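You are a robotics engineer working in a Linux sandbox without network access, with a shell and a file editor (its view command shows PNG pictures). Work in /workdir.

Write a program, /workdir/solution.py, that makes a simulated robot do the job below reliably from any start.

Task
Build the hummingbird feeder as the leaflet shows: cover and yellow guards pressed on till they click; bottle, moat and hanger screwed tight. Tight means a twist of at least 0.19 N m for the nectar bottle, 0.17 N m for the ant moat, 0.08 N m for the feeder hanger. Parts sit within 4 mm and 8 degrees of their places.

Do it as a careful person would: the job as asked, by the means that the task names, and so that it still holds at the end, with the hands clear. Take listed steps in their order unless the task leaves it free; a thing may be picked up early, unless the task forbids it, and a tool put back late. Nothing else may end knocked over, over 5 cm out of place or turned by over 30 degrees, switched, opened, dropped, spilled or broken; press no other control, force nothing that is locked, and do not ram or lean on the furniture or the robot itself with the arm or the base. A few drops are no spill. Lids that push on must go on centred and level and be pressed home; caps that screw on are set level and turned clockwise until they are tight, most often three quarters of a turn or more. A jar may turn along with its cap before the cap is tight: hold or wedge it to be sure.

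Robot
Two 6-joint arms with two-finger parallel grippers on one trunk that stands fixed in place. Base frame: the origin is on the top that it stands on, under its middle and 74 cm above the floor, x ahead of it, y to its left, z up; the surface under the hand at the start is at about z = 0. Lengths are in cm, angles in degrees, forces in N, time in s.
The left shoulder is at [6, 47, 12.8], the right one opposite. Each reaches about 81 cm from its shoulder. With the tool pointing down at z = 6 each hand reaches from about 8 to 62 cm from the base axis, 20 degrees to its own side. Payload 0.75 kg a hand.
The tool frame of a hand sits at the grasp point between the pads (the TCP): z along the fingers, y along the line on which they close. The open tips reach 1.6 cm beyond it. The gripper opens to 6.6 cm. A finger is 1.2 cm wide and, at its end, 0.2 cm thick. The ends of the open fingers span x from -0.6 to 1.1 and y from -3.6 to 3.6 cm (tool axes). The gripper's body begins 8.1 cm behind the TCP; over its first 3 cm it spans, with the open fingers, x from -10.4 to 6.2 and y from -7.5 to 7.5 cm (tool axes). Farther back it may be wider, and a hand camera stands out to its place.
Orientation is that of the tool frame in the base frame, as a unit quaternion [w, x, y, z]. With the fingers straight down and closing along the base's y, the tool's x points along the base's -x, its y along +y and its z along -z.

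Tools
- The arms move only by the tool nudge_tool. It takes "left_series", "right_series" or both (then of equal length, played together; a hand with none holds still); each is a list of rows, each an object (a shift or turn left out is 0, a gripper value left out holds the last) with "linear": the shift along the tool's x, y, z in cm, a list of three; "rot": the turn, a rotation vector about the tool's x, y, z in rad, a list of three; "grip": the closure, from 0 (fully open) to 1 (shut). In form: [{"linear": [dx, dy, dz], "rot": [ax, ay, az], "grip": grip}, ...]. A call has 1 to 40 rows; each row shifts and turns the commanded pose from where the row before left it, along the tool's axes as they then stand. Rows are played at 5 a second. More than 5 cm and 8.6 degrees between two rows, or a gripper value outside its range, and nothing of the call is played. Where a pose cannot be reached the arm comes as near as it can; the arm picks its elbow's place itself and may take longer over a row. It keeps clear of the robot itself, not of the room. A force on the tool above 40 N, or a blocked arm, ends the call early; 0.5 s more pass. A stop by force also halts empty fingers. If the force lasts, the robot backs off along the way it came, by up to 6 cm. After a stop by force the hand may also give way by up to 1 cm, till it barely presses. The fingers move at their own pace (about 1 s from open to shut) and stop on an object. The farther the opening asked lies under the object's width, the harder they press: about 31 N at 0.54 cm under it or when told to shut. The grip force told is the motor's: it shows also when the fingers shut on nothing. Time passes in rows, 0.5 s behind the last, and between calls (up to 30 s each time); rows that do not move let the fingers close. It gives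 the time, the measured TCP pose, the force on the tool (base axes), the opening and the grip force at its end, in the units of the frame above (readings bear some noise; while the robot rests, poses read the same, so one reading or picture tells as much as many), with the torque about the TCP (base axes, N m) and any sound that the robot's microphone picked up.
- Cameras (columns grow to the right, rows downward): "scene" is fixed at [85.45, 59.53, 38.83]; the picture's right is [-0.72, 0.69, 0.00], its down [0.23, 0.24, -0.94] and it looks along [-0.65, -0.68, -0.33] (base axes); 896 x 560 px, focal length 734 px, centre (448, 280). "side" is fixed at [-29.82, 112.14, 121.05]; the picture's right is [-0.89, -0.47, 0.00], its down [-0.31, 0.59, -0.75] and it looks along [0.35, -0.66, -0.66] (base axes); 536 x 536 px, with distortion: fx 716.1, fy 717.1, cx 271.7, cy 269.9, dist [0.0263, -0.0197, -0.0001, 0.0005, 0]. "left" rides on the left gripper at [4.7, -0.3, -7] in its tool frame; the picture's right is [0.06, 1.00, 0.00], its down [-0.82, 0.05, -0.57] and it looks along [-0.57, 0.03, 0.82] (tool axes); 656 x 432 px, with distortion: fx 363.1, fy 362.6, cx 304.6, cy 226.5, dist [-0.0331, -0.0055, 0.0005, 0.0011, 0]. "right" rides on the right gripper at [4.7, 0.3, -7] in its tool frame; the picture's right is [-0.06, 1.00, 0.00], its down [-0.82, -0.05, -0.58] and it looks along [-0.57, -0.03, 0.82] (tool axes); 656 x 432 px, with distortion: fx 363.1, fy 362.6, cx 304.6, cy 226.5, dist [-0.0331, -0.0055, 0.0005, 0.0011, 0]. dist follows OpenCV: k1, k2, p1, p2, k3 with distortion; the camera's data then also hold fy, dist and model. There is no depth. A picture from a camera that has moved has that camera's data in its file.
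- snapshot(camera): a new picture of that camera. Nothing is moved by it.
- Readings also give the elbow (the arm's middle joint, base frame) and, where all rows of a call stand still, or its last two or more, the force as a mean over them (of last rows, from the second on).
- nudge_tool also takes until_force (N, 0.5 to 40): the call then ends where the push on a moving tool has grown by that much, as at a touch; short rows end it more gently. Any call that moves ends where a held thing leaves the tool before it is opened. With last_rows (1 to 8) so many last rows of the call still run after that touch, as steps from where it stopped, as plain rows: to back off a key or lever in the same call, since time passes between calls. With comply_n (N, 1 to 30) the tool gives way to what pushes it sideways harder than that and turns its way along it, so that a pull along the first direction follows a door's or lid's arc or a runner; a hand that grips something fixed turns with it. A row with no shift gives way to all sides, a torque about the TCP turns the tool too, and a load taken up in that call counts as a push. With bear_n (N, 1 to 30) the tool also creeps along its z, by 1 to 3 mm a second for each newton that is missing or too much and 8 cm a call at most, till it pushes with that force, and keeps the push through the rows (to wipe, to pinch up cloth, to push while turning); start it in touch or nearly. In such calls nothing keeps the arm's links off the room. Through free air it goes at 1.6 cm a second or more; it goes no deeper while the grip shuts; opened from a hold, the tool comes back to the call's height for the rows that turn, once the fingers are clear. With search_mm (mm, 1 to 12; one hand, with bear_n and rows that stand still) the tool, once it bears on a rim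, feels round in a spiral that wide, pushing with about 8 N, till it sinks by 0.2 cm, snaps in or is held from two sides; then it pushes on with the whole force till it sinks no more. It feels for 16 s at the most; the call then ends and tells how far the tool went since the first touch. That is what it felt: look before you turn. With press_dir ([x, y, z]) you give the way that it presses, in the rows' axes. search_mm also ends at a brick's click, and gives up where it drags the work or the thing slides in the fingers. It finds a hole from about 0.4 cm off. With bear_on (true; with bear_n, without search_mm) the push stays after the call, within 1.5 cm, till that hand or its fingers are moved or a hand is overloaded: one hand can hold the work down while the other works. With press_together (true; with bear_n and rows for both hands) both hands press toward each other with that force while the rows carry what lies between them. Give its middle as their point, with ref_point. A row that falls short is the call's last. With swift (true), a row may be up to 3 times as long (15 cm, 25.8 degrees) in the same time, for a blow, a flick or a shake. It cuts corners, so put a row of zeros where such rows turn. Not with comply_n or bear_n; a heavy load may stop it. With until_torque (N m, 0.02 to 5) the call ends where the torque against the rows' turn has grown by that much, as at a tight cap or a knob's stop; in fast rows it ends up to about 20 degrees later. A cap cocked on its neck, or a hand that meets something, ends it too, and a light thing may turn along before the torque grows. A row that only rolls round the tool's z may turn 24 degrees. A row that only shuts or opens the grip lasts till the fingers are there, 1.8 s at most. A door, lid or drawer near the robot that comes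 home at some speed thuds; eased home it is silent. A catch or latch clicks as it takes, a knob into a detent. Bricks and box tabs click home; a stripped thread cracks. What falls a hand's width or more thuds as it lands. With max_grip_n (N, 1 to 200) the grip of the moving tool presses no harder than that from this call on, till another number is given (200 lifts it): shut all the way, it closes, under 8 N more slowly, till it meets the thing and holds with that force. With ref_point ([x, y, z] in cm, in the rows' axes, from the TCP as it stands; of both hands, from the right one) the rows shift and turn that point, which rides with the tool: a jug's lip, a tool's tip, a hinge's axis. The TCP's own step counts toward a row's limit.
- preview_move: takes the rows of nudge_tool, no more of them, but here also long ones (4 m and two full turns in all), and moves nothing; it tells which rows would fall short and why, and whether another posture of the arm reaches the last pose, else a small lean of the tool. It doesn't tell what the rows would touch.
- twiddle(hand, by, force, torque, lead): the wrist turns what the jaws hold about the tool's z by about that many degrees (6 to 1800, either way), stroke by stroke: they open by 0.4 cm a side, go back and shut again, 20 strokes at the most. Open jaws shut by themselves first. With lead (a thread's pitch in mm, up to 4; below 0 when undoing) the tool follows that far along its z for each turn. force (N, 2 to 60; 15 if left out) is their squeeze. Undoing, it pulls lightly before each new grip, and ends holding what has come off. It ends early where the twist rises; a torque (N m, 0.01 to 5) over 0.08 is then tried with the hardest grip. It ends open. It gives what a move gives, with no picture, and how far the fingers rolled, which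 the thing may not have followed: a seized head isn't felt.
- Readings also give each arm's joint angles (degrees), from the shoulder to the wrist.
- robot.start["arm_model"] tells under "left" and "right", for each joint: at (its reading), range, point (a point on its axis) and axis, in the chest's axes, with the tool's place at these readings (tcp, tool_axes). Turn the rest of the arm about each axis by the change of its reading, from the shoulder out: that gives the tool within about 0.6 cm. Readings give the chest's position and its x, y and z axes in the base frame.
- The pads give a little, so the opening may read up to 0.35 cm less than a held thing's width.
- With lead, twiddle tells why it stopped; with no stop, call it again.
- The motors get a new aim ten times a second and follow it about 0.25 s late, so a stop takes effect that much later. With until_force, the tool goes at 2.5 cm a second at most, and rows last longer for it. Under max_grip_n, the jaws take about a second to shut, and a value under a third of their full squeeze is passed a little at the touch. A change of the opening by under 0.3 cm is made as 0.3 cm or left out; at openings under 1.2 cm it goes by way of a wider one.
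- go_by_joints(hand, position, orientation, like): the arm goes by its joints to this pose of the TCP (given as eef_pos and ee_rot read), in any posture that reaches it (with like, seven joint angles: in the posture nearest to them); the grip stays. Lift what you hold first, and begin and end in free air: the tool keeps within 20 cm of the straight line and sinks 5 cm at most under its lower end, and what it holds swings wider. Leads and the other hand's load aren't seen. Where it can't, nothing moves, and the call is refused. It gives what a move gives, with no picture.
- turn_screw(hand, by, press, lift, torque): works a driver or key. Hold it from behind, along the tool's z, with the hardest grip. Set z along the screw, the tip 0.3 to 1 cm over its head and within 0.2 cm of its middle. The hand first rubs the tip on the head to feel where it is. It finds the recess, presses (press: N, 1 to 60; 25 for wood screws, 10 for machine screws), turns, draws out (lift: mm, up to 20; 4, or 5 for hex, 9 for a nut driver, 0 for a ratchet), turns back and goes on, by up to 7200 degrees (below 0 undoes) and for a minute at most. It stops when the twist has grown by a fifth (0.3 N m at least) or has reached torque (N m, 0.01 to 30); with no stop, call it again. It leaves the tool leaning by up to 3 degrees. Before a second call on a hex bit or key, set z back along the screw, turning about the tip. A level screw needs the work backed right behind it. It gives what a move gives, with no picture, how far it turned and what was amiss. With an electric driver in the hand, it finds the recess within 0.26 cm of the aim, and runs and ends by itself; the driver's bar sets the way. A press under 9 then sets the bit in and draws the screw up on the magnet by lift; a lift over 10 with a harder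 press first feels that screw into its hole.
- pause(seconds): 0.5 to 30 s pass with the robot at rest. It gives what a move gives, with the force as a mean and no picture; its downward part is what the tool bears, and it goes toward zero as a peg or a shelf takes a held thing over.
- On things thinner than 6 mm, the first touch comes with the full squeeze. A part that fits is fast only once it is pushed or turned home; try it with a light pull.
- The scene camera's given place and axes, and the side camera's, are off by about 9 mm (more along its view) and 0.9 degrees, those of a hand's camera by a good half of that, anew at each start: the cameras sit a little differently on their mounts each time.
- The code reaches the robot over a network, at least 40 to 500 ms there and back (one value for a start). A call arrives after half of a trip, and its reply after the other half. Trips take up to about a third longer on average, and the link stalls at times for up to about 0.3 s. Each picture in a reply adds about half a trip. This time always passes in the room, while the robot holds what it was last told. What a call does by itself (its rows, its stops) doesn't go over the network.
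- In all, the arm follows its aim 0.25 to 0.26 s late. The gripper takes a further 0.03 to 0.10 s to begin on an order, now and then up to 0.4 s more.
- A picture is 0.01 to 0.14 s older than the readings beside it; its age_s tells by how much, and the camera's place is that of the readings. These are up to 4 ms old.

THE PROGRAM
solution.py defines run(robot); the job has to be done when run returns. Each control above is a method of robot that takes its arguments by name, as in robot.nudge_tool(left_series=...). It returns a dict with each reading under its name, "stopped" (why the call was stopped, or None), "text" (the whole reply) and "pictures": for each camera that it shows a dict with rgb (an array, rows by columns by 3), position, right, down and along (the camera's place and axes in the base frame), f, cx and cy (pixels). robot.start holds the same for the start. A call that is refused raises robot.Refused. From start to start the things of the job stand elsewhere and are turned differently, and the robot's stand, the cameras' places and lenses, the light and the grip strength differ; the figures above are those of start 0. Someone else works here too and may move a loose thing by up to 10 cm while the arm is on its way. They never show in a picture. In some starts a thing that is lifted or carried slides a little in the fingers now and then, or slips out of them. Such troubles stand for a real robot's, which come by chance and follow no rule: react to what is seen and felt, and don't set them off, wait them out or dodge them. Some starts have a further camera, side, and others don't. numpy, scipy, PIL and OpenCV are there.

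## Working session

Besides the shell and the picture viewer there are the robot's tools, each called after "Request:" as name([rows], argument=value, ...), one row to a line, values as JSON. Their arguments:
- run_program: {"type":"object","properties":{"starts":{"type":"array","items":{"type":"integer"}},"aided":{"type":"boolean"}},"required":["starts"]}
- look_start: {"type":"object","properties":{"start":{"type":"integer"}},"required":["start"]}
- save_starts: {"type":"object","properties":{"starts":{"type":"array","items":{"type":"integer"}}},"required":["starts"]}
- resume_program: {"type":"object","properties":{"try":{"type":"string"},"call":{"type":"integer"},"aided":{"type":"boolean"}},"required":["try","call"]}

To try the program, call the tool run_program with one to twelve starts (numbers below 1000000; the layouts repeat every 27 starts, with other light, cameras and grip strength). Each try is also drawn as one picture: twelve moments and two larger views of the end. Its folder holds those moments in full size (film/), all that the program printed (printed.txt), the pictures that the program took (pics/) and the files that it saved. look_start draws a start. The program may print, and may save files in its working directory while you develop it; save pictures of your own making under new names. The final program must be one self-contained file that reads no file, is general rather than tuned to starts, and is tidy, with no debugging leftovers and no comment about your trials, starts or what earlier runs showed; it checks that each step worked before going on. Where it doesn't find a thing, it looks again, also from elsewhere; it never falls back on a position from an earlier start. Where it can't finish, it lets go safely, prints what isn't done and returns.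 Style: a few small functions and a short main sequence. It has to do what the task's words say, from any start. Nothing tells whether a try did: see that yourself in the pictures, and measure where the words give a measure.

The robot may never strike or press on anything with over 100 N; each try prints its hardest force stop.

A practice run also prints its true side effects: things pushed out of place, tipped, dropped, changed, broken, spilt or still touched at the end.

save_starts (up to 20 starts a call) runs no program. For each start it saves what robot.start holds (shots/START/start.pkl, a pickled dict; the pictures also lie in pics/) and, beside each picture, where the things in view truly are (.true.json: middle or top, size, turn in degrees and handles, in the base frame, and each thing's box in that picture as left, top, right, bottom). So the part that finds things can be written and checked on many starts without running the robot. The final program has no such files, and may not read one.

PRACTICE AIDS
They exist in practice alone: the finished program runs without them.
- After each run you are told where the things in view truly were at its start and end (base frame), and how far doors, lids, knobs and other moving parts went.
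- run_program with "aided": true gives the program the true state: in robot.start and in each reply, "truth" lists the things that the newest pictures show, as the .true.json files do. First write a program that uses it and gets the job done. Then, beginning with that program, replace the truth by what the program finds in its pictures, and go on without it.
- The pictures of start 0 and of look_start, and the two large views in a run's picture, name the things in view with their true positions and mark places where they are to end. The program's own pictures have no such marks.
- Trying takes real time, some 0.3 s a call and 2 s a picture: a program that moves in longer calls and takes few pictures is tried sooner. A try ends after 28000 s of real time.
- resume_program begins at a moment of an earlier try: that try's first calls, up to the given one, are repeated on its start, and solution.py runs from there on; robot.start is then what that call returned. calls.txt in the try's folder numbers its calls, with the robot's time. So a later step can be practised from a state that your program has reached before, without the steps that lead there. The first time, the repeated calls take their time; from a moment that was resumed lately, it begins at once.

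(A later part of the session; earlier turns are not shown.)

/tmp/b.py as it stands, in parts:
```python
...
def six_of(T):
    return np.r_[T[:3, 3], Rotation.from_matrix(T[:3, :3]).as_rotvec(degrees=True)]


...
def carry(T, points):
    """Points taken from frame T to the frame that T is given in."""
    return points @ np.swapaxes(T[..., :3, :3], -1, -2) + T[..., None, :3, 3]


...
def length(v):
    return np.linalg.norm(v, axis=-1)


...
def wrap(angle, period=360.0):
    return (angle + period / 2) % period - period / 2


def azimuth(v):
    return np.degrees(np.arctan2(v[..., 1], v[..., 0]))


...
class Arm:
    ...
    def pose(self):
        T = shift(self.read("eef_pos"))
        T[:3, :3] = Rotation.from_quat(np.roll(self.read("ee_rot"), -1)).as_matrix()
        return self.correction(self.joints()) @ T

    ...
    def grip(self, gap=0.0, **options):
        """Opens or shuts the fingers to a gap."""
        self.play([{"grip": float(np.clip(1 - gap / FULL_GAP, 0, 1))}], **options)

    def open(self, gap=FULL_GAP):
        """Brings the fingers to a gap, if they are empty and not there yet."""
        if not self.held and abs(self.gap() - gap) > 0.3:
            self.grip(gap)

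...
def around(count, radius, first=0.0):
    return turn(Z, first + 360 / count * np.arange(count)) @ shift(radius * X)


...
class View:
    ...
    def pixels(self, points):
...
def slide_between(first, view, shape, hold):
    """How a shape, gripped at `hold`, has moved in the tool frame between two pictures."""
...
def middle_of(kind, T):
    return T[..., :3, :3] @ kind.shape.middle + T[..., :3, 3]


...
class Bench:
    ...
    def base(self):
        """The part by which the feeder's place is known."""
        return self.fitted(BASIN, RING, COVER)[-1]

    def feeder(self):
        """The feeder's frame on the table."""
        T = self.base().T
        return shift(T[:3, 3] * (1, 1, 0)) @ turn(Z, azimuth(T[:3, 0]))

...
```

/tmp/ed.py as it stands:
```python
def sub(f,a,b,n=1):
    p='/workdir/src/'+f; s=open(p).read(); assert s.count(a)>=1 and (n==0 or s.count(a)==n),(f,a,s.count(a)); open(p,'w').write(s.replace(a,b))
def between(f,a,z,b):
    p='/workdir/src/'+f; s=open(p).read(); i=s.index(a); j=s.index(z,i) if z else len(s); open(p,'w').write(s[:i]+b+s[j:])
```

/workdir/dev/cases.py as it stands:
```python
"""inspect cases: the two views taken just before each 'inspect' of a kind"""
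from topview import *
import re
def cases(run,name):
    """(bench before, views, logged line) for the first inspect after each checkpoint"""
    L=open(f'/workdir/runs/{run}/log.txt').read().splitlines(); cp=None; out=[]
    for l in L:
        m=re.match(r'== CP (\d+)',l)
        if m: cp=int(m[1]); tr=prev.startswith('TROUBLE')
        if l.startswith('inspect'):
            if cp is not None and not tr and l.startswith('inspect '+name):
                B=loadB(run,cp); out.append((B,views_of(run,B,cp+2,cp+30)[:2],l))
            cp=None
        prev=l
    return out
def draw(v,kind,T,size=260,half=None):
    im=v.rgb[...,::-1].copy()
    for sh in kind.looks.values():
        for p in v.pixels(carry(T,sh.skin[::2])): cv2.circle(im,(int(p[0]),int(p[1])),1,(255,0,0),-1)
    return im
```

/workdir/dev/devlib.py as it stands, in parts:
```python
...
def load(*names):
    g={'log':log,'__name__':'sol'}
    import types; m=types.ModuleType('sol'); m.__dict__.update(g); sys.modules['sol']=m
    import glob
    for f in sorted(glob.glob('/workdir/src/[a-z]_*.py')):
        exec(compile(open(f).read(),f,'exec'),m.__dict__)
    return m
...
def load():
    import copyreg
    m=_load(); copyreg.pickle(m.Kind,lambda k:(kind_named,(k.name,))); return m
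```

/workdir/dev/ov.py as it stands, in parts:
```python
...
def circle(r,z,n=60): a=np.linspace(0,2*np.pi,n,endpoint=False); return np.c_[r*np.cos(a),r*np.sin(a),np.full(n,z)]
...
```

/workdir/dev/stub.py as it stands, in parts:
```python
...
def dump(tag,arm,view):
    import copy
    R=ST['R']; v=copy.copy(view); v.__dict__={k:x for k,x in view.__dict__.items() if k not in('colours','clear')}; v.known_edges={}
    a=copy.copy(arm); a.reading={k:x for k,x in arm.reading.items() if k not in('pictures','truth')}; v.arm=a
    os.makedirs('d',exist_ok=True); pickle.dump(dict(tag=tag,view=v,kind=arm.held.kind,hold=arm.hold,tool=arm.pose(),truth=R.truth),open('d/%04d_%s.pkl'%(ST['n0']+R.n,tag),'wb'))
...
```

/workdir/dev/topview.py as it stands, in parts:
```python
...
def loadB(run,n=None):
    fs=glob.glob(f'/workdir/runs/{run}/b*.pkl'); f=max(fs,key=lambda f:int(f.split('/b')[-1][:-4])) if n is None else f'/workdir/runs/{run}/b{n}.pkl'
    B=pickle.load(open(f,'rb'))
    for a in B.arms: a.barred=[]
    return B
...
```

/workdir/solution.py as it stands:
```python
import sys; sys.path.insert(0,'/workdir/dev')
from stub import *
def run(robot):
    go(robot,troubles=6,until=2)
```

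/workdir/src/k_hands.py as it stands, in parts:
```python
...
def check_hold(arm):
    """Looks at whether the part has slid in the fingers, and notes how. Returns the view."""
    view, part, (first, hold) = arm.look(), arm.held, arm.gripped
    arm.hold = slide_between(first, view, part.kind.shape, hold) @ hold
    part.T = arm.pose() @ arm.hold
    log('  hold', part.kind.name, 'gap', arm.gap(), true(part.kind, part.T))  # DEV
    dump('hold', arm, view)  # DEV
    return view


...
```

```bash
cd /workdir; cat > /tmp/rg.py <<'E'
import sys; sys.path.insert(0,'/workdir/dev')
from cases import *
R=[]
for run in sorted(os.listdir('/workdir/runs')):
    if run[:3] not in('032','033','035','037') or not os.path.isdir(f'/workdir/runs/{run}/d'): continue
    cps=sorted(int(f.split('/b')[-1][:-4]) for f in glob.glob(f'/workdir/runs/{run}/b*.pkl'))
    for f in sorted(glob.glob(f'/workdir/runs/{run}/d/*hold.pkl'))[:4]:
        n=int(f.split('/')[-1][:4]); d=pickle.load(open(f,'rb'))
        cp=[c for c in cps if c<n]
        if d['kind'].name!='perch ring' or not cp: continue
        B=loadB(run,cp[-1]); H=d['tool']@d['hold']; v=d['view']
        if length((H-B.feeder())[:2,3])>1.5: continue
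        t={x['name']:np.array(x['centre']) for x in d['truth']}
        if 'feeder basin' not in t or 'perch ring' not in t: continue
        b=B.base().T; T,q=fit(BASIN,[v],b,(.6,.6,.03,.001,.001,.001),.6); T=T if q>.18 else b
        be=(middle_of(BASIN,T)-t['feeder basin'])
        row=[*(middle_of(RING,H)-t['perch ring']-be)]
        for sp in((.3,.3,.05,1,1,2),(.3,.3,.2,2,2,2)):
            F,fq=fit(RING,[v],H,sp,.5); row+=[*(middle_of(RING,F)-t['perch ring']-be),fq]
        R.append(row); print(run,n,round(q,2),np.array(row))
R=np.array(R); print(np.sqrt((R**2).mean(0)))
E
time python3 /tmp/rg.py
```

```text
032_start27 213 0.35 [0.19 0.24 0.04 0.05 0.08 0.05 0.82 0.05 0.08 0.13 0.83]
032_start29 111 0.3 [ 0.16 -0.41 -0.02 -0.01 -0.08 -0.02  0.71 -0.02 -0.07 -0.13  0.61]
032_start30 109 0.28 [-0.07 -0.21  0.1  -0.02 -0.12  0.09  0.72  0.   -0.13  0.2   0.68]
032_start31 109 0.23 [ 0.08 -0.19  0.08  0.02 -0.15  0.07  0.65  0.01 -0.13  0.02  0.69]
032_start32 110 0.51 [ 0.24 -0.2   0.08  0.03 -0.07  0.09  1.15  0.02 -0.07  0.11  1.16]
032_start33 110 0.28 [-0.04  0.4   0.08 -0.03 -0.05  0.07  0.48 -0.02 -0.07  0.08  0.49]
032_start34 110 0.43 [-0.04 -0.16  0.05 -0.04 -0.1   0.09  0.52 -0.02 -0.15  0.36  0.55]
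032_start35 110 0.32 [ 0.1   0.17  0.09  0.01 -0.07  0.09  0.97  0.   -0.08  0.13  0.99]
032_start36 110 0.25 [ 0.12 -0.22  0.06 -0.01 -0.12  0.07  0.72  0.01 -0.15  0.17  0.78]
032_start37 110 0.34 [-0.11  0.06  0.15 -0.01 -0.17  0.19  0.71  0.01 -0.24  0.26  0.72]
032_start38 108 0.29 [ 0.12 -0.19  0.08  0.08 -0.14  0.1   0.76  0.11 -0.16  0.2   0.79]
032_start39 109 0.3 [ 0.22  0.44  0.07 -0.03 -0.07  0.06  0.52 -0.02 -0.05  0.03  0.52]
033_start27 109 0.28 [ 0.13  0.23  0.11  0.    0.08  0.11  0.81 -0.    0.08  0.11  0.82]
033_start32 110 0.53 [-0.15 -0.56  0.05 -0.07 -0.05  0.08  1.32 -0.08 -0.08  0.12  1.37]
033_start33 110 0.24 [-0.05  0.36  0.06 -0.01 -0.08  0.06  0.47 -0.   -0.1   0.08  0.48]
033_start36 110 0.21 [ 0.16 -0.59  0.08  0.17 -0.53  0.09  0.67  0.15 -0.49  0.17  0.71]
033_start37 109 0.39 [-0.07  0.09  0.14 -0.05 -0.09  0.14  0.87 -0.06 -0.1   0.12  0.9 ]
033_start40 109 0.33 [-0.05 -0.54  0.08  0.07 -0.18  0.08  1.11  0.07 -0.18  0.09  1.11]
033_start41 110 0.34 [-0.34 -0.57 -0.01 -0.46 -0.74 -0.01  0.4  -0.46 -0.68 -0.11  0.44]
033_start42 109 0.32 [ 0.08 -0.27  0.08  0.09  0.01  0.09  1.01  0.1  -0.01  0.21  1.02]
033_start43 110 0.22 [-0.02 -0.44  0.01  0.07 -0.09  0.02  0.93  0.11 -0.12  0.22  1.02]
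033_start43 234 0.23 [-0.04 -0.46  0.07  0.07 -0.14  0.09  1.32  0.1  -0.15  0.24  1.35]
033_start43 237 0.29 [-0.06 -0.53  0.04  0.04 -0.19  0.06  1.02  0.08 -0.22  0.28  1.07]
033_start44 109 0.36 [-0.17 -0.34  0.1   0.    0.01  0.14  0.98  0.04 -0.03  0.39  1.06]
033_start45 110 0.37 [-0.24 -0.07  0.06 -0.05 -0.16  0.08  1.1  -0.07 -0.2   0.27  1.21]
033_start46 111 0.24 [ 0.13 -0.42 -0.02  0.16 -0.26  0.02  0.83  0.1  -0.18  0.28  0.92]
035_start47 111 0.32 [-0.16 -0.29  0.1  -0.02 -0.09  0.11  0.8  -0.02 -0.1   0.14  0.83]
035_start48 110 0.32 [-0.25 -0.06  0.05 -0.05 -0.15  0.09  1.31 -0.09 -0.2   0.22  1.45]
035_start49 111 0.42 [ 0.32  0.08  0.13  0.13  0.02  0.16  0.81  0.03 -0.11  0.46  1.07]
035_start50 113 0.39 [0.14 0.43 0.44 0.11 0.11 0.44 1.02 0.   0.58 0.21 0.7 ]
035_start51 110 0.32 [0.14 0.33 0.02 0.09 0.18 0.06 0.99 0.08 0.1  0.27 1.26]
035_start52 221 0.41 [-0.13 -0.18  0.14  0.02 -0.09  0.14  0.77  0.02 -0.08  0.13  0.77]
035_start53 110 0.34 [ 0.03 -0.36  0.05 -0.05 -0.13  0.05  0.53 -0.03 -0.21  0.05  0.49]
035_start63 111 0.35 [ 0.08 -0.33  0.08  0.08 -0.21  0.07  0.95  0.05 -0.2  -0.01  0.77]
035_start68 110 0.34 [-0.38 -0.36  0.06 -0.07 -0.05  0.08  1.13 -0.1  -0.09  0.23  1.13]
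035_start69 111 0.33 [-0.04 -0.34  0.12  0.15 -0.27  0.17  0.71  0.17 -0.35  0.51  0.93]
035_start70 109 0.32 [-0.05 -0.43  0.05  0.02 -0.17  0.06  0.8   0.02 -0.19  0.1   0.8 ]
035_start71 113 0.35 [-0.15 -0.37  0.1   0.05 -0.05  0.11  1.02  0.04 -0.11  0.24  0.93]
037_start110 110 0.12 [ 0.14 -0.2   0.08 -0.02  0.13  0.09  0.85 -0.02  0.13  0.15  0.86]
037_start114 109 0.62 [ 0.11 -0.2   0.11 -0.04 -0.13  0.1   0.75 -0.04 -0.12  0.07  0.75]
037_start115 110 0.32 [ 0.02 -0.4   0.13 -0.05 -0.16  0.13  0.62 -0.04 -0.18  0.16  0.62]
037_start115 118 0.31 [ 0.02 -0.41  0.05 -0.04 -0.16  0.05  0.6  -0.03 -0.17  0.07  0.61]
037_start115 244 0.17 [-0.26 -0.33  3.45 -0.19 -0.12  3.48  0.9  -0.25 -0.22  3.66  0.95]
[0.16 0.34 0.54 0.1  0.19 0.54 0.87 0.1  0.21 0.6  0.9 ]
real	0m3.128s
user	0m2.558s
sys	0m0.467s
```

```bash
cd /workdir; sed -n 12,22p src/k_hands.py; cat > /tmp/e3.py <<'E'
from ed import *
sub('k_hands.py','''    arm.hold = slide_between(first, view, part.kind.shape, hold) @ hold
    part.T = arm.pose() @ arm.hold
''','''    part.T = arm.pose() @ slide_between(first, view, part.kind.shape, hold) @ hold
    if part.kind is RING:           # taken by its band, it swings a little as the fingers shut
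        part.T = fit(RING, [view], part.T, (0.3, 0.3, 0.05, 1, 1, 2), 0.5)[0]
    arm.hold = inv(arm.pose()) @ part.T
''')
E
cd /tmp; python3 e3.py
```

```text
def check_hold(arm):
    """Looks at whether the part has slid in the fingers, and notes how. Returns the view."""
    view, part, (first, hold) = arm.look(), arm.held, arm.gripped
    arm.hold = slide_between(first, view, part.kind.shape, hold) @ hold
    part.T = arm.pose() @ arm.hold
    log('  hold', part.kind.name, 'gap', arm.gap(), true(part.kind, part.T))  # DEV
    dump('hold', arm, view)  # DEV
    return view
```

Request:
run_program(starts=[115,110,114,36,41,43], aided=true)

```text
start 115: the program ran to its end; ended at 348 s after 257 calls; force stops 0; side effects: none; picture: runs/038_start115/film.png
truly, at the start (base frame, cm): feeder basin middle [28.4, -3.1, 1.5], turned -94.0 degrees; perch ring middle [31.8, -24.6, 0.8], turned -98.0 degrees; plastic flower middle [50.0, 35.9, 0.8], turned -42.0 degrees; plastic flower middle [29.9, 26.1, 1.5], turned -85.0 degrees; plastic flower middle [10.1, 21.1, 0.8], turned -125.0 degrees; plastic flower middle [33.0, 43.6, 0.8], turned 68.0 degrees; feeder cover middle [44.5, -14.0, 1.6], turned -90.0 degrees; bee guard middle [50.9, 26.4, 0.8], turned 138.0 degrees; bee guard middle [15.2, 29.7, 0.8], turned 127.0 degrees; bee guard middle [10.2, 2.2, 0.8], turned 85.0 degrees; bee guard middle [40.7, -4.2, 0.8], turned -73.0 degrees; nectar bottle middle [40.6, -0.9, 2.7], turned -115.0 degrees; ant moat middle [40.9, 19.7, 2.7], turned -85.0 degrees; feeder hanger middle [42.7, 29.2, 1.8], turned 22.0 degrees; flower board middle [26.7, 22.5, 0.8], turned -85.0 degrees; bottle board middle [41.0, 18.5, 1.2], turned -85.0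 degrees
truly, at the end (base frame, cm): feeder basin middle [28.4, -3.7, 1.5], turned -100.0 degrees; perch ring middle [28.3, -3.8, 1.5], turned -57.0 degrees; plastic flower middle [50.0, 35.9, 0.8], turned -42.0 degrees; plastic flower middle [29.9, 26.1, 1.5], turned -85.0 degrees; plastic flower middle [10.1, 21.1, 0.8], turned -125.0 degrees; plastic flower middle [33.0, 43.6, 0.8], turned 68.0 degrees; feeder cover middle [44.5, -14.0, 1.6], turned -90.0 degrees; bee guard middle [50.9, 26.4, 0.8], turned 138.0 degrees; bee guard middle [15.2, 29.7, 0.8], turned 127.0 degrees; bee guard middle [10.2, 2.2, 0.8], turned 85.0 degrees; bee guard middle [40.4, -4.8, 0.8], turned -77.0 degrees; nectar bottle middle [41.0, -0.5, 2.7], turned -122.0 degrees; ant moat middle [40.9, 19.7, 2.7], turned -85.0 degrees; feeder hanger middle [42.7, 29.2, 1.8], turned 22.0 degrees; bird feeder leaflet middle [66.9, 1.9, 13.3], turned -88.0 degrees; flower board middle [26.7, 22.5, 0.8], turned -85.0 degrees
Trouble: the perch ring does not sit right.
halted

start 110: the program ran to its end; ended at 151 s after 122 calls; force stops 0; side effects: none; picture: runs/038_start110/film.png
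truly, at the start (base frame, cm): feeder basin middle [29.5, -3.5, 1.5], turned -90.0 degrees; perch ring middle [28.0, -24.5, 0.8], turned -71.0 degrees; plastic flower middle [8.3, 1.1, 0.8], turned 159.0 degrees; plastic flower middle [30.5, 24.3, 1.5], turned -90.0 degrees; plastic flower middle [24.3, 10.0, 1.5], turned 45.0 degrees; plastic flower middle [25.0, 16.1, 1.5], turned 121.0 degrees; feeder cover middle [44.5, -14.0, 1.6], turned -90.0 degrees; bee guard middle [22.6, 39.8, 0.8], turned -154.0 degrees; bee guard middle [41.9, -4.3, 0.8], turned -127.0 degrees; bee guard middle [22.0, 24.1, 1.5], turned -117.0 degrees; bee guard middle [29.7, 37.2, 0.8], turned -80.0 degrees; nectar bottle middle [49.3, 3.1, 2.7], turned 81.0 degrees; ant moat middle [40.0, 19.1, 2.7], turned -93.0 degrees; feeder hanger middle [14.1, -7.9, 1.1], turned -54.0 degrees; bottle board middle [39.9, 17.9, 1.2], turned -93.0 degrees; flower board middle [27.0, 21.0, 0.8], turned -90.0 degrees
truly, at the end (base frame, cm): feeder basin middle [29.5, -3.6, 1.5], turned -90.0 degrees; perch ring middle [29.4, -3.7, 1.5], turned -51.0 degrees; plastic flower middle [8.3, 1.1, 0.8], turned 159.0 degrees; plastic flower middle [30.5, 24.3, 1.5], turned -90.0 degrees; plastic flower middle [24.3, 10.0, 1.5], turned 45.0 degrees; plastic flower middle [25.0, 16.1, 1.5], turned 121.0 degrees; feeder cover middle [44.5, -14.0, 1.6], turned -90.0 degrees; bee guard middle [22.6, 39.8, 0.8], turned -154.0 degrees; bee guard middle [41.9, -4.3, 0.8], turned -127.0 degrees; bee guard middle [22.0, 24.1, 1.5], turned -117.0 degrees; bee guard middle [29.7, 37.2, 0.8], turned -80.0 degrees; nectar bottle middle [49.3, 3.1, 2.7], turned 81.0 degrees; ant moat middle [40.0, 19.1, 2.7],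 turned -93.0 degrees; feeder hanger middle [14.1, -7.9, 1.1], turned -54.0 degrees; bird feeder leaflet middle [66.1, 2.4, 13.3], turned -87.0 degrees; bottle board middle [39.9, 17.9, 1.2], turned -93.0 degrees
halted

start 114: the program ran to its end; ended at 145 s after 122 calls; force stops 0; side effects: none; picture: runs/038_start114/film.png
truly, at the start (base frame, cm): feeder basin middle [27.3, -2.4, 1.5], turned -97.0 degrees; perch ring middle [29.1, -27.4, 0.8], turned -82.0 degrees; plastic flower middle [12.2, 8.6, 0.8], turned -148.0 degrees; plastic flower middle [30.5, 24.3, 1.5], turned -90.0 degrees; plastic flower middle [31.3, 10.2, 1.5], turned 58.0 degrees; plastic flower middle [22.5, 21.2, 1.5], turned 133.0 degrees; feeder cover middle [44.5, -14.0, 1.6], turned -90.0 degrees; bee guard middle [39.3, 34.5, 0.8], turned -151.0 degrees; bee guard middle [44.2, 33.8, 0.8], turned 135.0 degrees; bee guard middle [22.8, 10.1, 1.5], turned -21.0 degrees; bee guard middle [17.5, 27.3, 0.8], turned 22.0 degrees; nectar bottle middle [45.0, 9.0, 7.4], turned -153.0 degrees; ant moat middle [42.2, 19.7, 2.7], turned -91.0 degrees; feeder hanger middle [23.0, 41.0, 1.1], turned -31.0 degrees; flower board middle [27.0, 21.0, 0.8], turned -90.0 degrees; bottle board middle [42.2, 18.5, 1.2], turned -91.0 degrees
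truly, at the end (base frame, cm): feeder basin middle [27.3, -2.3, 1.5], turned -97.0 degrees; perch ring middle [27.2, -2.3, 1.5], turned -45.0 degrees; plastic flower middle [12.2, 8.6, 0.8], turned -148.0 degrees; plastic flower middle [30.5, 24.3, 1.5], turned -90.0 degrees; plastic flower middle [31.3, 10.2, 1.5], turned 58.0 degrees; plastic flower middle [22.5, 21.2, 1.5], turned 133.0 degrees; feeder cover middle [44.5, -14.0, 1.6], turned -90.0 degrees; bee guard middle [39.3, 34.5, 0.8], turned -151.0 degrees; bee guard middle [44.2, 33.8, 0.8], turned 135.0 degrees; bee guard middle [22.8, 10.1, 1.5], turned -21.0 degrees; bee guard middle [17.5, 27.3, 0.8], turned 22.0 degrees; nectar bottle middle [45.0, 9.0, 7.4], turned -153.0 degrees; ant moat middle [42.2, 19.7, 2.7], turned -91.0 degrees; feeder hanger middle [23.0, 41.0, 1.1], turned -31.0 degrees; flower board middle [27.0, 21.0, 0.8], turned -90.0 degrees; bottle board middle [42.2, 18.5, 1.2], turned -91.0 degrees
halted

start 36: the program ran to its end; ended at 603 s after 515 calls; force stops 0; side effects: none; picture: runs/038_start36/film.png
truly, at the start (base frame, cm): feeder basin middle [27.4, -1.1, 1.5], turned -90.0 degrees; perch ring middle [32.1, -26.8, 0.8], turned -99.0 degrees; plastic flower middle [18.3, 43.0, 0.8], turned 112.0 degrees; plastic flower middle [29.4, 25.0, 1.5], turned -92.0 degrees; plastic flower middle [31.7, 15.2, 1.5], turned 126.0 degrees; plastic flower middle [13.0, 11.6, 0.8], turned -165.0 degrees; feeder cover middle [44.5, -14.0, 1.6], turned -90.0 degrees; bee guard middle [7.0, 8.7, 0.8], turned -137.0 degrees; bee guard middle [12.5, 21.8, 0.8], turned 84.0 degrees; bee guard middle [38.7, -4.1, 0.8], turned 51.0 degrees; bee guard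 middle [24.1, 26.2, 1.5], turned -87.0 degrees; nectar bottle middle [40.9, 38.9, 2.7], turned -50.0 degrees; ant moat middle [41.5, 17.9, 2.7], turned -80.0 degrees; feeder hanger middle [27.9, 40.5, 1.1], turned -29.0 degrees; flower board middle [25.8, 21.8, 0.8], turned -92.0 degrees; bottle board middle [41.7, 16.8, 1.2], turned -80.0 degrees
truly, at the end (base frame, cm): feeder basin middle [27.6, -1.8, 1.5], turned -87.0 degrees; perch ring middle [27.7, -1.7, 1.5], turned -26.0 degrees; plastic flower middle [18.3, 43.0, 0.8], turned 112.0 degrees; plastic flower middle [29.4, 25.0, 1.5], turned -92.0 degrees; plastic flower middle [31.7, 15.2, 1.5], turned 126.0 degrees; plastic flower middle [13.0, 11.6, 0.8], turned -165.0 degrees; feeder cover middle [44.5, -14.0, 1.6], turned -90.0 degrees; bee guard middle [7.0, 8.7, 0.8], turned -137.0 degrees; bee guard middle [12.5, 21.8, 0.8], turned 84.0 degrees; bee guard middle [38.7, -4.1, 0.8], turned 51.0 degrees; bee guard middle [24.1, 26.2, 1.5], turned -87.0 degrees; nectar bottle middle [40.9, 38.9, 2.7], turned -50.0 degrees; ant moat middle [41.5, 17.9, 2.7], turned -80.0 degrees; feeder hanger middle [27.9, 40.5, 1.1], turned -29.0 degrees; bottle board middle [41.7, 16.8, 1.2], turned -80.0 degrees; flower board middle [25.8, 21.8, 0.8], turned -92.0 degrees
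Trouble: the perch ring does not sit right.
Trouble: the perch ring is not to be found.
Trouble: the perch ring is not to be found.
Trouble: the perch ring is not to be found.
halted

start 41: the program ran to its end; ended at 171 s after 126 calls; force stops 0; side effects: none; picture: runs/038_start41/film.png
truly, at the start (base frame, cm): feeder basin middle [29.5, -13.5, 1.5], turned -90.0 degrees; perch ring middle [27.7, -36.0, 0.8], turned -118.0 degrees; plastic flower middle [7.8, 4.5, 0.8], turned 164.0 degrees; plastic flower middle [30.5, 14.3, 1.5], turned -90.0 degrees; plastic flower middle [49.2, 5.6, 0.8], turned 35.0 degrees; plastic flower middle [13.8, -16.8, 0.8], turned -123.0 degrees; feeder cover middle [44.5, -24.0, 1.6], turned -90.0 degrees; bee guard middle [49.0, 17.9, 0.8], turned -83.0 degrees; bee guard middle [44.1, 25.6, 0.8], turned 138.0 degrees; bee guard middle [16.4, 19.8, 0.8], turned 120.0 degrees; bee guard middle [19.0, -2.2, 0.8], turned -61.0 degrees; nectar bottle middle [30.8, 35.2, 2.7], turned -142.0 degrees; ant moat middle [40.2, 10.5, 2.7], turned -89.0 degrees; feeder hanger middle [40.9, -9.5, 1.1], turned 54.0 degrees; flower board middle [27.0, 11.0, 0.8], turned -90.0 degrees; bottle board middle [40.2, 9.3, 1.2], turned -89.0 degrees
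truly, at the end (base frame, cm): feeder basin middle [29.5, -13.5, 1.5], turned -90.0 degrees; perch ring middle [29.4, -13.5, 1.5], turned -63.0 degrees; plastic flower middle [7.8, 4.5, 0.8], turned 164.0 degrees; plastic flower middle [30.5, 14.3, 1.5], turned -90.0 degrees; plastic flower middle [49.2, 5.6, 0.8], turned 35.0 degrees; plastic flower middle [13.8, -16.8, 0.8], turned -123.0 degrees; feeder cover middle [44.5, -24.0, 1.6], turned -90.0 degrees; bee guard middle [49.0, 17.9, 0.8], turned -83.0 degrees; bee guard middle [44.1, 25.6, 0.8], turned 138.0 degrees; bee guard middle [16.4, 19.8, 0.8], turned 120.0 degrees; bee guard middle [19.0, -2.2, 0.8], turned -61.0 degrees; nectar bottle middle [30.8, 35.2, 2.7], turned -142.0 degrees; ant moat middle [40.2, 10.5, 2.7], turned -89.0 degrees; feeder hanger middle [40.9, -9.5, 1.1], turned 54.0 degrees; bird feeder leaflet middle [65.0, -8.3, 13.3], turned -88.0 degrees; bottle board middle [40.2, 9.3, 1.2], turned -89.0 degrees
halted

start 43: the program ran to its end; ended at 285 s after 252 calls; force stops 0; side effects: none; picture: runs/038_start43/film.png
truly, at the start (base frame, cm): feeder basin middle [28.9, -3.9, 1.5], turned -90.0 degrees; perch ring middle [30.2, -26.6, 0.8], turned -96.0 degrees; plastic flower middle [19.4, 41.5, 0.8], turned 134.0 degrees; plastic flower middle [30.6, 23.8, 1.5], turned -98.0 degrees; plastic flower middle [25.6, 40.0, 0.8], turned 21.0 degrees; plastic flower middle [9.4, -4.1, 0.8], turned -76.0 degrees; feeder cover middle [44.5, -14.0, 1.6], turned -90.0 degrees; bee guard middle [50.7, 28.4, 0.8], turned 77.0 degrees; bee guard middle [18.6, -7.2, 0.8], turned -152.0 degrees; bee guard middle [2.9, 10.6, 0.8], turned 142.0 degrees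; bee guard middle [50.2, 22.4, 0.8], turned -4.0 degrees; nectar bottle middle [52.2, 4.9, 2.7], turned -42.0 degrees; ant moat middle [41.0, 20.2, 2.7], turned -90.0 degrees; feeder hanger middle [45.0, 36.6, 1.1], turned -145.0 degrees; bottle board middle [41.0, 19.0, 1.2], turned -90.0 degrees; flower board middle [26.7, 21.0, 0.8], turned -98.0 degrees
truly, at the end (base frame, cm): feeder basin middle [28.5, -3.6, 1.5], turned -93.0 degrees; perch ring middle [28.5, -3.5, 1.5], turned -13.0 degrees; plastic flower middle [19.4, 41.5, 0.8], turned 134.0 degrees; plastic flower middle [30.6, 23.8, 1.5], turned -98.0 degrees; plastic flower middle [25.6, 40.0, 0.8], turned 21.0 degrees; plastic flower middle [9.4, -4.1, 0.8], turned -76.0 degrees; feeder cover middle [44.5, -14.0, 1.6], turned -90.0 degrees; bee guard middle [50.7, 28.4, 0.8], turned 77.0 degrees; bee guard middle [18.6, -7.2, 0.8], turned -152.0 degrees; bee guard middle [2.9, 10.6, 0.8], turned 142.0 degrees; bee guard middle [50.2, 22.4, 0.8], turned -4.0 degrees; nectar bottle middle [52.2, 4.9, 2.7], turned -42.0 degrees; ant moat middle [41.0, 20.2, 2.7], turned -90.0 degrees; feeder hanger middle [45.0, 36.6, 1.1], turned -145.0 degrees; bottle board middle [41.0, 19.0, 1.2], turned -90.0 degrees; flower board middle [26.7, 21.0, 0.8], turned -98.0 degrees
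Trouble: the perch ring does not sit right.
halted
```

```bash
cd /workdir; cp built_036.py solution.py; for s in 115 36 43; do sed -n '/inspect perch/,$p' runs/038_start$s/log.txt | grep -v -E "travel|   off|slide|preview|confirm|at grasp|goal" | cut -c1-150 | head -34; echo ======; done
```

```text
inspect perch ring 0.94 moved [0.01 0.01 0.01] tilt 0.00 at [ 31.42 -24.29   0.77] ERR [-0.38  0.31 -0.03] t0 y0
plan perch ring [('right', 'grip', 0, 'pitch', 0)] cost 0.03 stop None
  gripped 0.29 33.1 [-0.7  0.   3. ]
  hold perch ring gap 0.29 ERR [-0.32  0.32  0.06] t0 y0
  hold perch ring gap 0.29 ERR [-0.55  0.22  0.1 ] t0 y0
  locate basin 0.42 [ 0.04  0.05 -0.01] ERR [-0.46  0.35 -0.01] t0 y0
    lower 0.50 [0.05 0.16 0.74] 0.30
    lower 0.00 [0.02 0.07 0.26] 0.30
    lower -0.25 [-0.05 -0.03 -0.13] 0.70
  left at 2.37 0
SEEN perch ring 0.33 [ 0.39 -0.13  1.38] 9.87 ERR [-0.65  0.29  0.22] t11 y0
TROUBLE the perch ring does not sit right
== CP 126 t179 todo 7 09:35
  locate basin 0.45 [0.09 0.05 0.  ] ERR [-0.49  0.34  0.01] t0 y0
stock bee guard 0.54 [40.   -4.39  0.79] 0.00
inspect perch ring 0.54 moved [ 0.09 -0.   -0.17] tilt 11.23 at [28.24 -3.11  2.64] ERR [-0.56  0.29  0.04] t11 y0
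plan perch ring [('right', 'grip', 0, 'pitch', 0)] cost 0.49 stop None
  gripped 0.51 32.9 [-1.2 -0.7  5.3]
  hold perch ring gap 0.29 ERR [ 0.13  0.42 -0.36] t10 y0
  hold perch ring gap 0.29 ERR [ 0.01  0.66 -0.71] t4 y0
  locate basin 0.21 [ 0.36  0.05 -0.01] ERR [ 0.37  0.78 -0.  ] t0 y0
    lower 0.50 [0.13 0.14 0.73] 1.60
    lower 0.00 [ 0.01  0.02 -0.08] 1.90
  left at 2.42 0
SEEN perch ring 0.42 [-0.73 -0.84  0.02] 0.00 ERR [-0.43  0.4  -0.03] t0 y0
== CP 257 t347 todo 6 09:38
======
inspect perch ring 1.13 moved [0.02 0.01 0.03] tilt 0.00 at [ 32.06 -26.62   0.82] ERR [-0.04  0.18  0.02] t0 y0
plan perch ring [('right', 'grip', 0, 'pitch', 0)] cost 0.03 stop None
  gripped 0.28 28.5 [0.7 0.8 4.2]
  hold perch ring gap 0.28 ERR [-0.02 -0.02  0.13] t0 y0
  hold perch ring gap 0.28 ERR [ 0.13 -0.5   0.09] t1 y0
  locate basin 0.25 [-0.04  0.04 -0.01] ERR [-0.09  0.26  0.  ] t0 y0
    lower 0.50 [-0.06  0.07  0.62] 0.70
    lower 0.00 [-0.04  0.2   0.33] 5.10
    lower -0.25 [-0.06  0.26  0.18] 4.90
  left at 2.68 0
SEEN perch ring 0.12 [-0.07  0.15  1.38] 12.95 ERR [ 0.12 -0.58 -0.09] t18 y0
TROUBLE the perch ring does not sit right
== CP 125 t163 todo 7 09:35
  locate basin 0.47 [-0.05 -0.02  0.01] ERR [-0.1   0.22  0.02] t0 y0
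TROUBLE the perch ring is not to be found
== CP 216 t263 todo 7 09:36
  locate basin 0.48 [-0.08 -0.03  0.02] ERR [-0.1   0.21  0.02] t0 y0
TROUBLE the perch ring is not to be found
== CP 301 t359 todo 7 09:38
  locate basin 0.42 [-0.05  0.02 -0.  ] ERR [-0.12  0.24  0.  ] t0 y0
TROUBLE the perch ring is not to be found
== CP 392 t462 todo 7 09:39
  locate basin 0.52 [-0.01  0.03  0.03] ERR [-0.07  0.24  0.04] t0 y0
stock perch ring 0.37 [26.92  0.29  3.16] 15.51
inspect perch ring 0.37 moved [-0.04  0.02 -0.04] tilt 15.75 at [26.87  0.31  3.12] ERR [-0.13  0.31  0.22] t18 y0
plan perch ring [('left', 'grip', 0, 'pitch', 0)] cost 0.41 stop None
  gripped 0.28 28.1 [-1.2  3.   0.6]
  hold perch ring gap 0.28 ERR [-0.03  0.27  0.09] t18 y0
  hold perch ring gap 0.28 ERR [-0.11  0.22  0.23] t0 y0
  locate basin 0.22 [ 0.24 -0.78 -0.  ] ERR [-0.03  0.16  0.01] t0 y0
    lower 0.50 [ 0.04 -0.06  0.62] 0.30
    lower 0.00 [ 0.02 -0.02  0.09] 0.20
  left at 2.59 0
SEEN perch ring 0.48 [0.08 0.03 0.03] 0.00 ERR [-0.05  0.1  -0.02] t0 y0
======
inspect perch ring 1.22 moved [-0.    0.01  0.  ] tilt 0.00 at [ 30.2  -26.48   0.77] ERR [ 0.    0.12 -0.03] t0 y0
plan perch ring [('right', 'grip', 0, 'pitch', 0)] cost 0.03 stop None
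  gripped 0.28 28.7 [0.  0.7 2. ]
  hold perch ring gap 0.28 ERR [0.07 0.04 0.04] t0 y0
  hold perch ring gap 0.28 ERR [ 0.37 -0.46  0.03] t1 y0
  locate basin 0.26 [-0.03 -0.01  0.  ] ERR [ 0.16  0.13 -0.  ] t0 y0
    lower 0.50 [-0.01  0.18  0.62] 1.10
    lower 0.00 [-0.    0.23  0.36] 6.80
  left at 2.86 0
SEEN perch ring 0.27 [0.14 0.34 1.3 ] 12.99 ERR [ 0.52 -0.08 -0.17] t14 y0
TROUBLE the perch ring does not sit right
== CP 123 t149 todo 7 09:35
  locate basin 0.43 [-0.07  0.01  0.02] ERR [0.1  0.16 0.02] t0 y0
stock perch ring 0.53 [28.8  -3.    3.01] 14.48
inspect perch ring 0.66 moved [-0.   -0.01  0.01] tilt 14.22 at [28.8  -3.02  3.01] ERR [0.2  0.18 0.11] t14 y0
plan perch ring [('left', 'grip', 0, 'pitch', 0)] cost 0.44 stop None
  gripped 0.32 29.3 [-0.8  1.8  2.3]
  hold perch ring gap 0.32 ERR [0.24 0.41 0.01] t6 y0
  hold perch ring gap 0.32 ERR [0.01 0.23 0.16] t10 y0
  locate basin 0.33 [-0.09  0.36 -0.  ] ERR [ 0.21  0.12 -0.  ] t0 y0
    lower 0.50 [ 0.02 -0.04  0.58] 2.00
    lower 0.00 [-0.01  0.    0.06] 2.30
  left at 2.56 0
SEEN perch ring 0.42 [-0.19 -0.11  0.06] 0.00 ERR [0.21 0.02 0.01] t0 y0
== CP 252 t284 todo 6 09:37
======
```

```bash
cd /workdir; cat > /tmp/rg2.py <<'E'
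import sys; sys.path.insert(0,'/workdir/dev')
from cases import *
ims=[]
for run in ('038_start36','038_start43','038_start115'):
    B=loadB(run,sorted(int(f.split('/b')[-1][:-4]) for f in glob.glob(f'/workdir/runs/{run}/b*.pkl'))[1])
    for f in sorted(glob.glob(f'/workdir/runs/{run}/d/*hold.pkl'))[:2]:
        d=pickle.load(open(f,'rb')); H=d['tool']@d['hold']; v=d['view']; im=v.rgb[...,::-1].copy()
        t={x['name']:x for x in d['truth']}; print(f,six_of(d['hold']),d['tool'][:3,3],azimuth(d['tool'][:3,0]),t['perch ring']['centre'],t['perch ring']['yaw'],middle_of(RING,H),azimuth(H[:3,0]),v.q)
        for r,z in((5.83,1.5),(6.34,1.5),(8.3,1.0)):
            for p in v.pixels(carry(H,around(90,r)[:,:3,3]+z*Z)): cv2.circle(im,(int(p[0]),int(p[1])),1,(255,0,0),-1)
        for p in v.pixels(carry(B.base().T,around(90,5.55)[:,:3,3]+3*Z)): cv2.circle(im,(int(p[0]),int(p[1])),1,(0,255,255),-1)
        ims.append(im)
cv2.imwrite('/workdir/view/m.png',np.vstack([np.hstack(ims[i:i+2]) for i in range(0,6,2)]))
E
python3 /tmp/rg2.py
```

```text
/workdir/runs/038_start36/d/0107_hold.pkl [  0.1   -5.98   2.34 -86.43 157.86  -1.05] [ 27.38 -22.59   5.83] -128.82156659225183 [32.0, -26.4, 4.1] -95.0 [ 31.98 -26.42   4.23] -6.221223376868247 [ 49.3   3.1 120.5  -1.6  56.8  -2.9]
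/workdir/runs/038_start36/d/0111_hold.pkl [  0.62  -6.08   2.41 -92.54 153.8    0.85] [21.23 -0.8   8.27] -89.55992692752056 [27.2, -0.9, 6.6] -56.0 [27.33 -1.4   6.69] 28.388758959564512 [ 72.6  29.2  75.6  -2.5  75.8 -18.4]
/workdir/runs/038_start43/d/0107_hold.pkl [ -0.25  -6.13   2.2  -83.35 159.47  -0.99] [ 25.36 -22.75   5.69] -125.88682965095742 [30.4, -26.2, 4.2] -90.0 [ 30.47 -26.16   4.24] -1.0782563523287367 [ 51.8   0.8 123.7  -0.8  55.3   2.7]
/workdir/runs/038_start43/d/0110_hold.pkl [   0.32   -6.35    2.26   93.03 -153.94   -0.55] [22.87 -3.42  8.08] -95.52270421193565 [28.8, -3.9, 6.6] -60.0 [29.17 -4.36  6.63] 22.190173918274898 [69.7 25.2 82.6 -1.6 71.8 -9.4]
/workdir/runs/038_start115/d/0107_hold.pkl [  0.    -6.08   2.27 -86.36 157.64   0.08] [ 26.69 -20.46   5.8 ] -127.64189738407528 [31.8, -24.5, 4.2] -95.0 [ 31.48 -24.18   4.26] -5.071278442067027 [ 52.7   5.4 117.7  -3.4  57.1  -2.9]
/workdir/runs/038_start115/d/0111_hold.pkl [  0.03  -6.03   2.27 -87.14 156.72  -0.43] [21.85 -1.69  8.25] -100.98245045300244 [28.3, -3.1, 6.6] -68.0 [27.75 -2.88  6.7 ] 20.865602467950982 [ 71.3  28.2  77.8  -3.3  74.2 -11. ]
```

View /workdir/view/m.png

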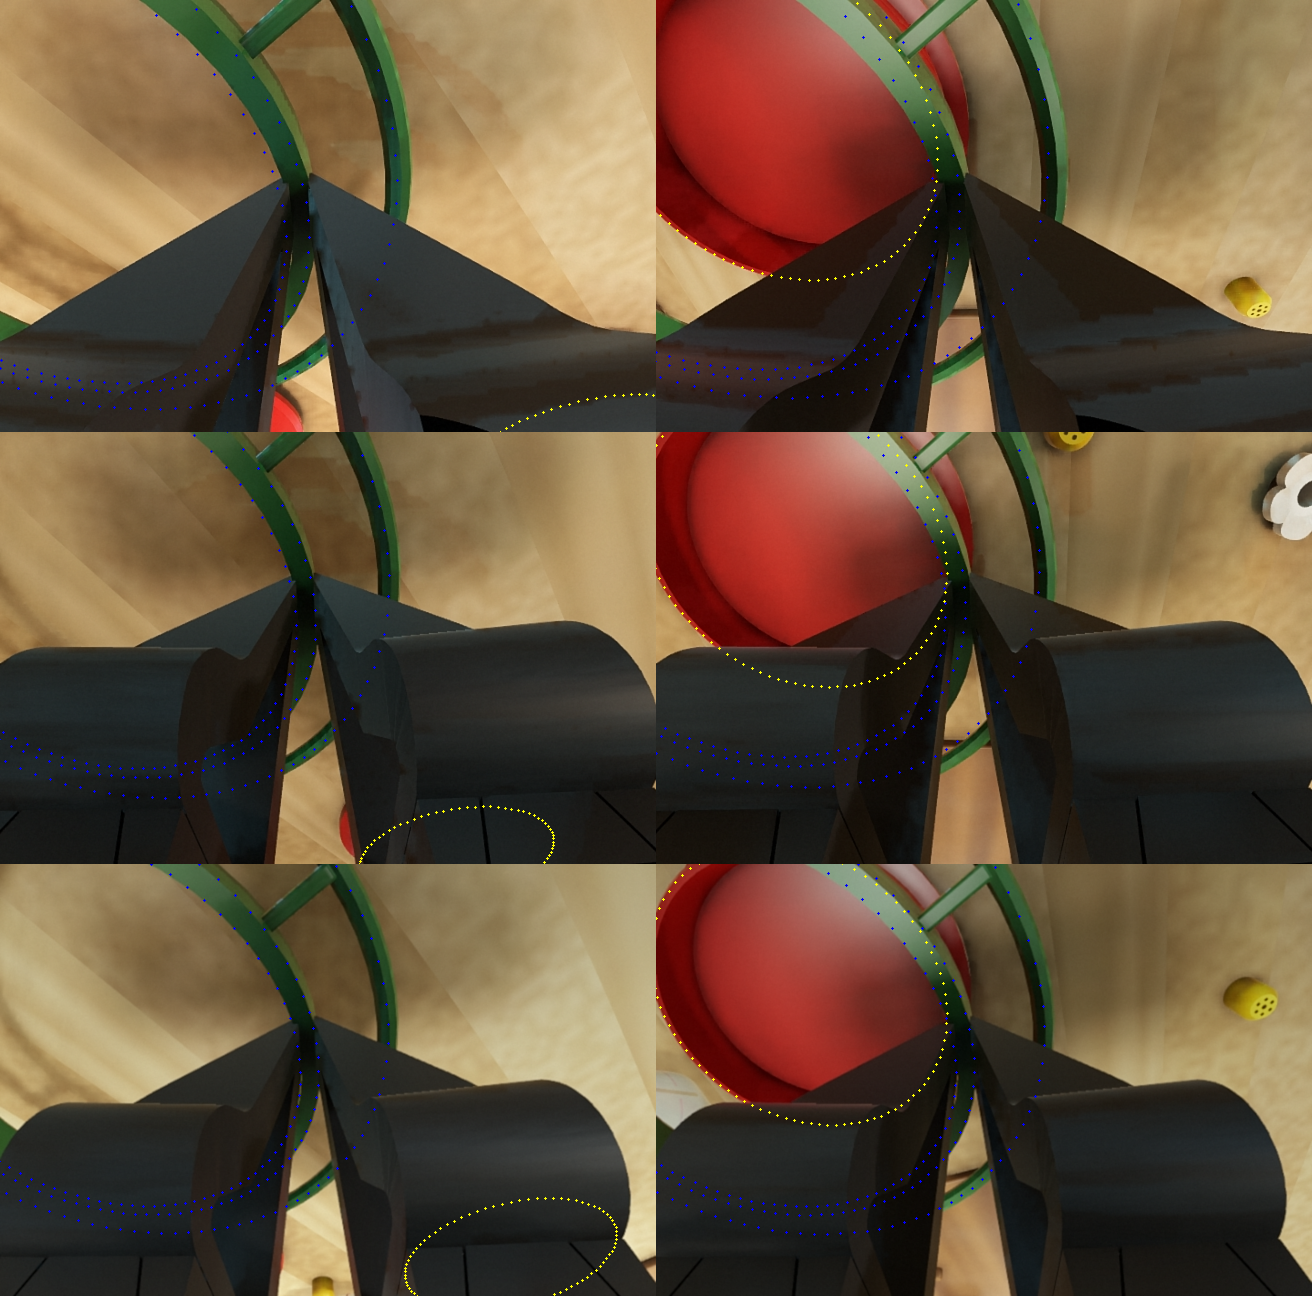

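```bash
cd /workdir; cat > /tmp/rg3.py <<'E'
import sys; sys.path.insert(0,'/workdir/dev')
from cases import *
R=[];C=[]
for run in sorted(os.listdir('/workdir/runs')):
    if run[:3] not in('032','033','035','037','038') or not os.path.isdir(f'/workdir/runs/{run}/d'): continue
    fs=sorted(glob.glob(f'/workdir/runs/{run}/d/*grip.pkl'))[:1]
    for f in fs:
        d=pickle.load(open(f,'rb'))
        if d['kind'].name!='perch ring': continue
        t={x['name']:x for x in d['truth']}['perch ring']; H=d['tool']@d['hold']
        before=wrap(azimuth(d['tool'][:3,1])-azimuth(H[:3,0]),90); after=wrap(azimuth(d['tool'][:3,1])-t['yaw'],90)
        R.append([before,after,wrap(after-before,90),d['view'].gap,*(inv(d['tool'])[:3,:3]@(np.array(t['centre'])-middle_of(RING,H)))]); C.append((run,d))
R=np.array(R); print(R[np.argsort(R[:,0])]); pickle.dump(C,open('/tmp/ringgrips.pkl','wb'))
E
python3 /tmp/rg3.py
```

```text
[[-44.97  43.31  -1.72   0.42  -0.27  -0.21  -0.  ]
 [-44.96 -43.25   1.72   0.41   0.06  -0.35   0.04]
 [-44.94  40.71  -4.34   0.39  -0.17   0.32  -0.01]
 [-44.92 -42.96   1.95   0.41  -0.15  -0.04   0.02]
 [-44.91 -44.37   0.54   0.42  -0.1   -0.38   0.03]
 [-44.9   44.25  -0.85   0.42   0.    -0.14  -0.  ]
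 [-44.89 -42.21   2.68   0.4    0.4   -0.35   0.04]
 [-44.87  44.74  -0.39   0.41  -0.46  -0.64   0.03]
 [-44.87  44.31  -0.82   0.41  -0.48  -0.62   0.02]
 [-44.87 -41.08   3.79   0.4    0.08  -0.75  -0.02]
 [-44.76 -41.21   3.55   0.38   0.09  -0.78   0.02]
 [-44.67 -44.28   0.38   0.41   0.02  -0.3    0.05]
 [-30.27 -33.06  -2.79   0.29  -0.3   -0.42   0.03]
 [-30.22 -33.89  -3.67   0.29   0.14   0.33   0.01]
 [-30.17 -33.58  -3.41   0.28  -0.42   0.09   0.05]
 [-30.09 -35.06  -4.97   0.28  -0.04   0.43   0.02]
 [-30.09 -34.38  -4.29   0.28  -0.35  -0.1    0.04]
 [-30.04 -33.97  -3.93   0.29  -0.11  -0.15   0.03]
 [-29.98 -33.42  -3.45   0.27  -0.43   0.04  -0.04]
 [-29.97 -33.9   -3.93   0.28  -0.36  -0.02   0.  ]
 [-29.91 -33.91  -4.     0.28  -0.32   0.02   0.06]
 [-29.91 -34.2   -4.29   0.28  -0.46   0.01   0.04]
 [-29.87 -32.71  -2.83   0.29  -0.19  -0.45   0.03]
 [-29.85 -34.93  -5.09   0.28  -0.39   0.01   0.04]
 [-29.74 -35.85  -6.11   0.28  -0.45  -0.04  -0.01]
 [-15.06  -9.63   5.43   0.29   0.78  -0.45   0.01]
 [ 14.76  11.72  -3.04   0.26  -0.51  -0.08   0.02]
 [ 14.96  11.65  -3.32   0.3    0.06  -0.14   0.02]
 [ 15.02  11.01  -4.01   0.29  -0.45   0.04  -0.01]
 [ 15.1   11.49  -3.61   0.27   0.08  -0.43  -0.01]
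 [ 15.2   10.87  -4.33   0.28  -0.15  -0.06   0.02]
 [ 15.27  12.21  -3.05   0.3    0.02  -0.19  -0.01]
 [ 15.33  11.93  -3.39   0.28   0.02   0.14   0.01]
 [ 29.82  34.44   4.62   0.28   0.73  -0.08   0.04]
 [ 29.88  33.12   3.25   0.28   0.6    0.41  -0.  ]
 [ 30.21  34.27   4.06   0.28   1.02   0.33  -0.  ]
 [ 44.76 -40.88   4.36   0.4    0.19  -0.35   0.03]
 [ 44.76 -43.92   1.32   0.41  -0.13   0.01   0.03]
 [ 44.77  42.97  -1.8    0.41  -0.21   0.3   -0.01]
 [ 44.87 -43.24   1.89   0.41   0.58   0.22  -0.  ]
 [ 44.91 -44.84   0.25   0.42  -0.39   0.32   0.05]
 [ 44.92  40.04  -4.88   0.39  -0.8   -0.25   0.06]
 [ 44.94  43.22  -1.71   0.4   -0.29  -0.33   0.02]
 [ 44.94 -44.19   0.87   0.4   -0.14   0.21   0.03]
 [ 44.96  42.72  -2.25   0.41   0.06   0.25   0.  ]]
```

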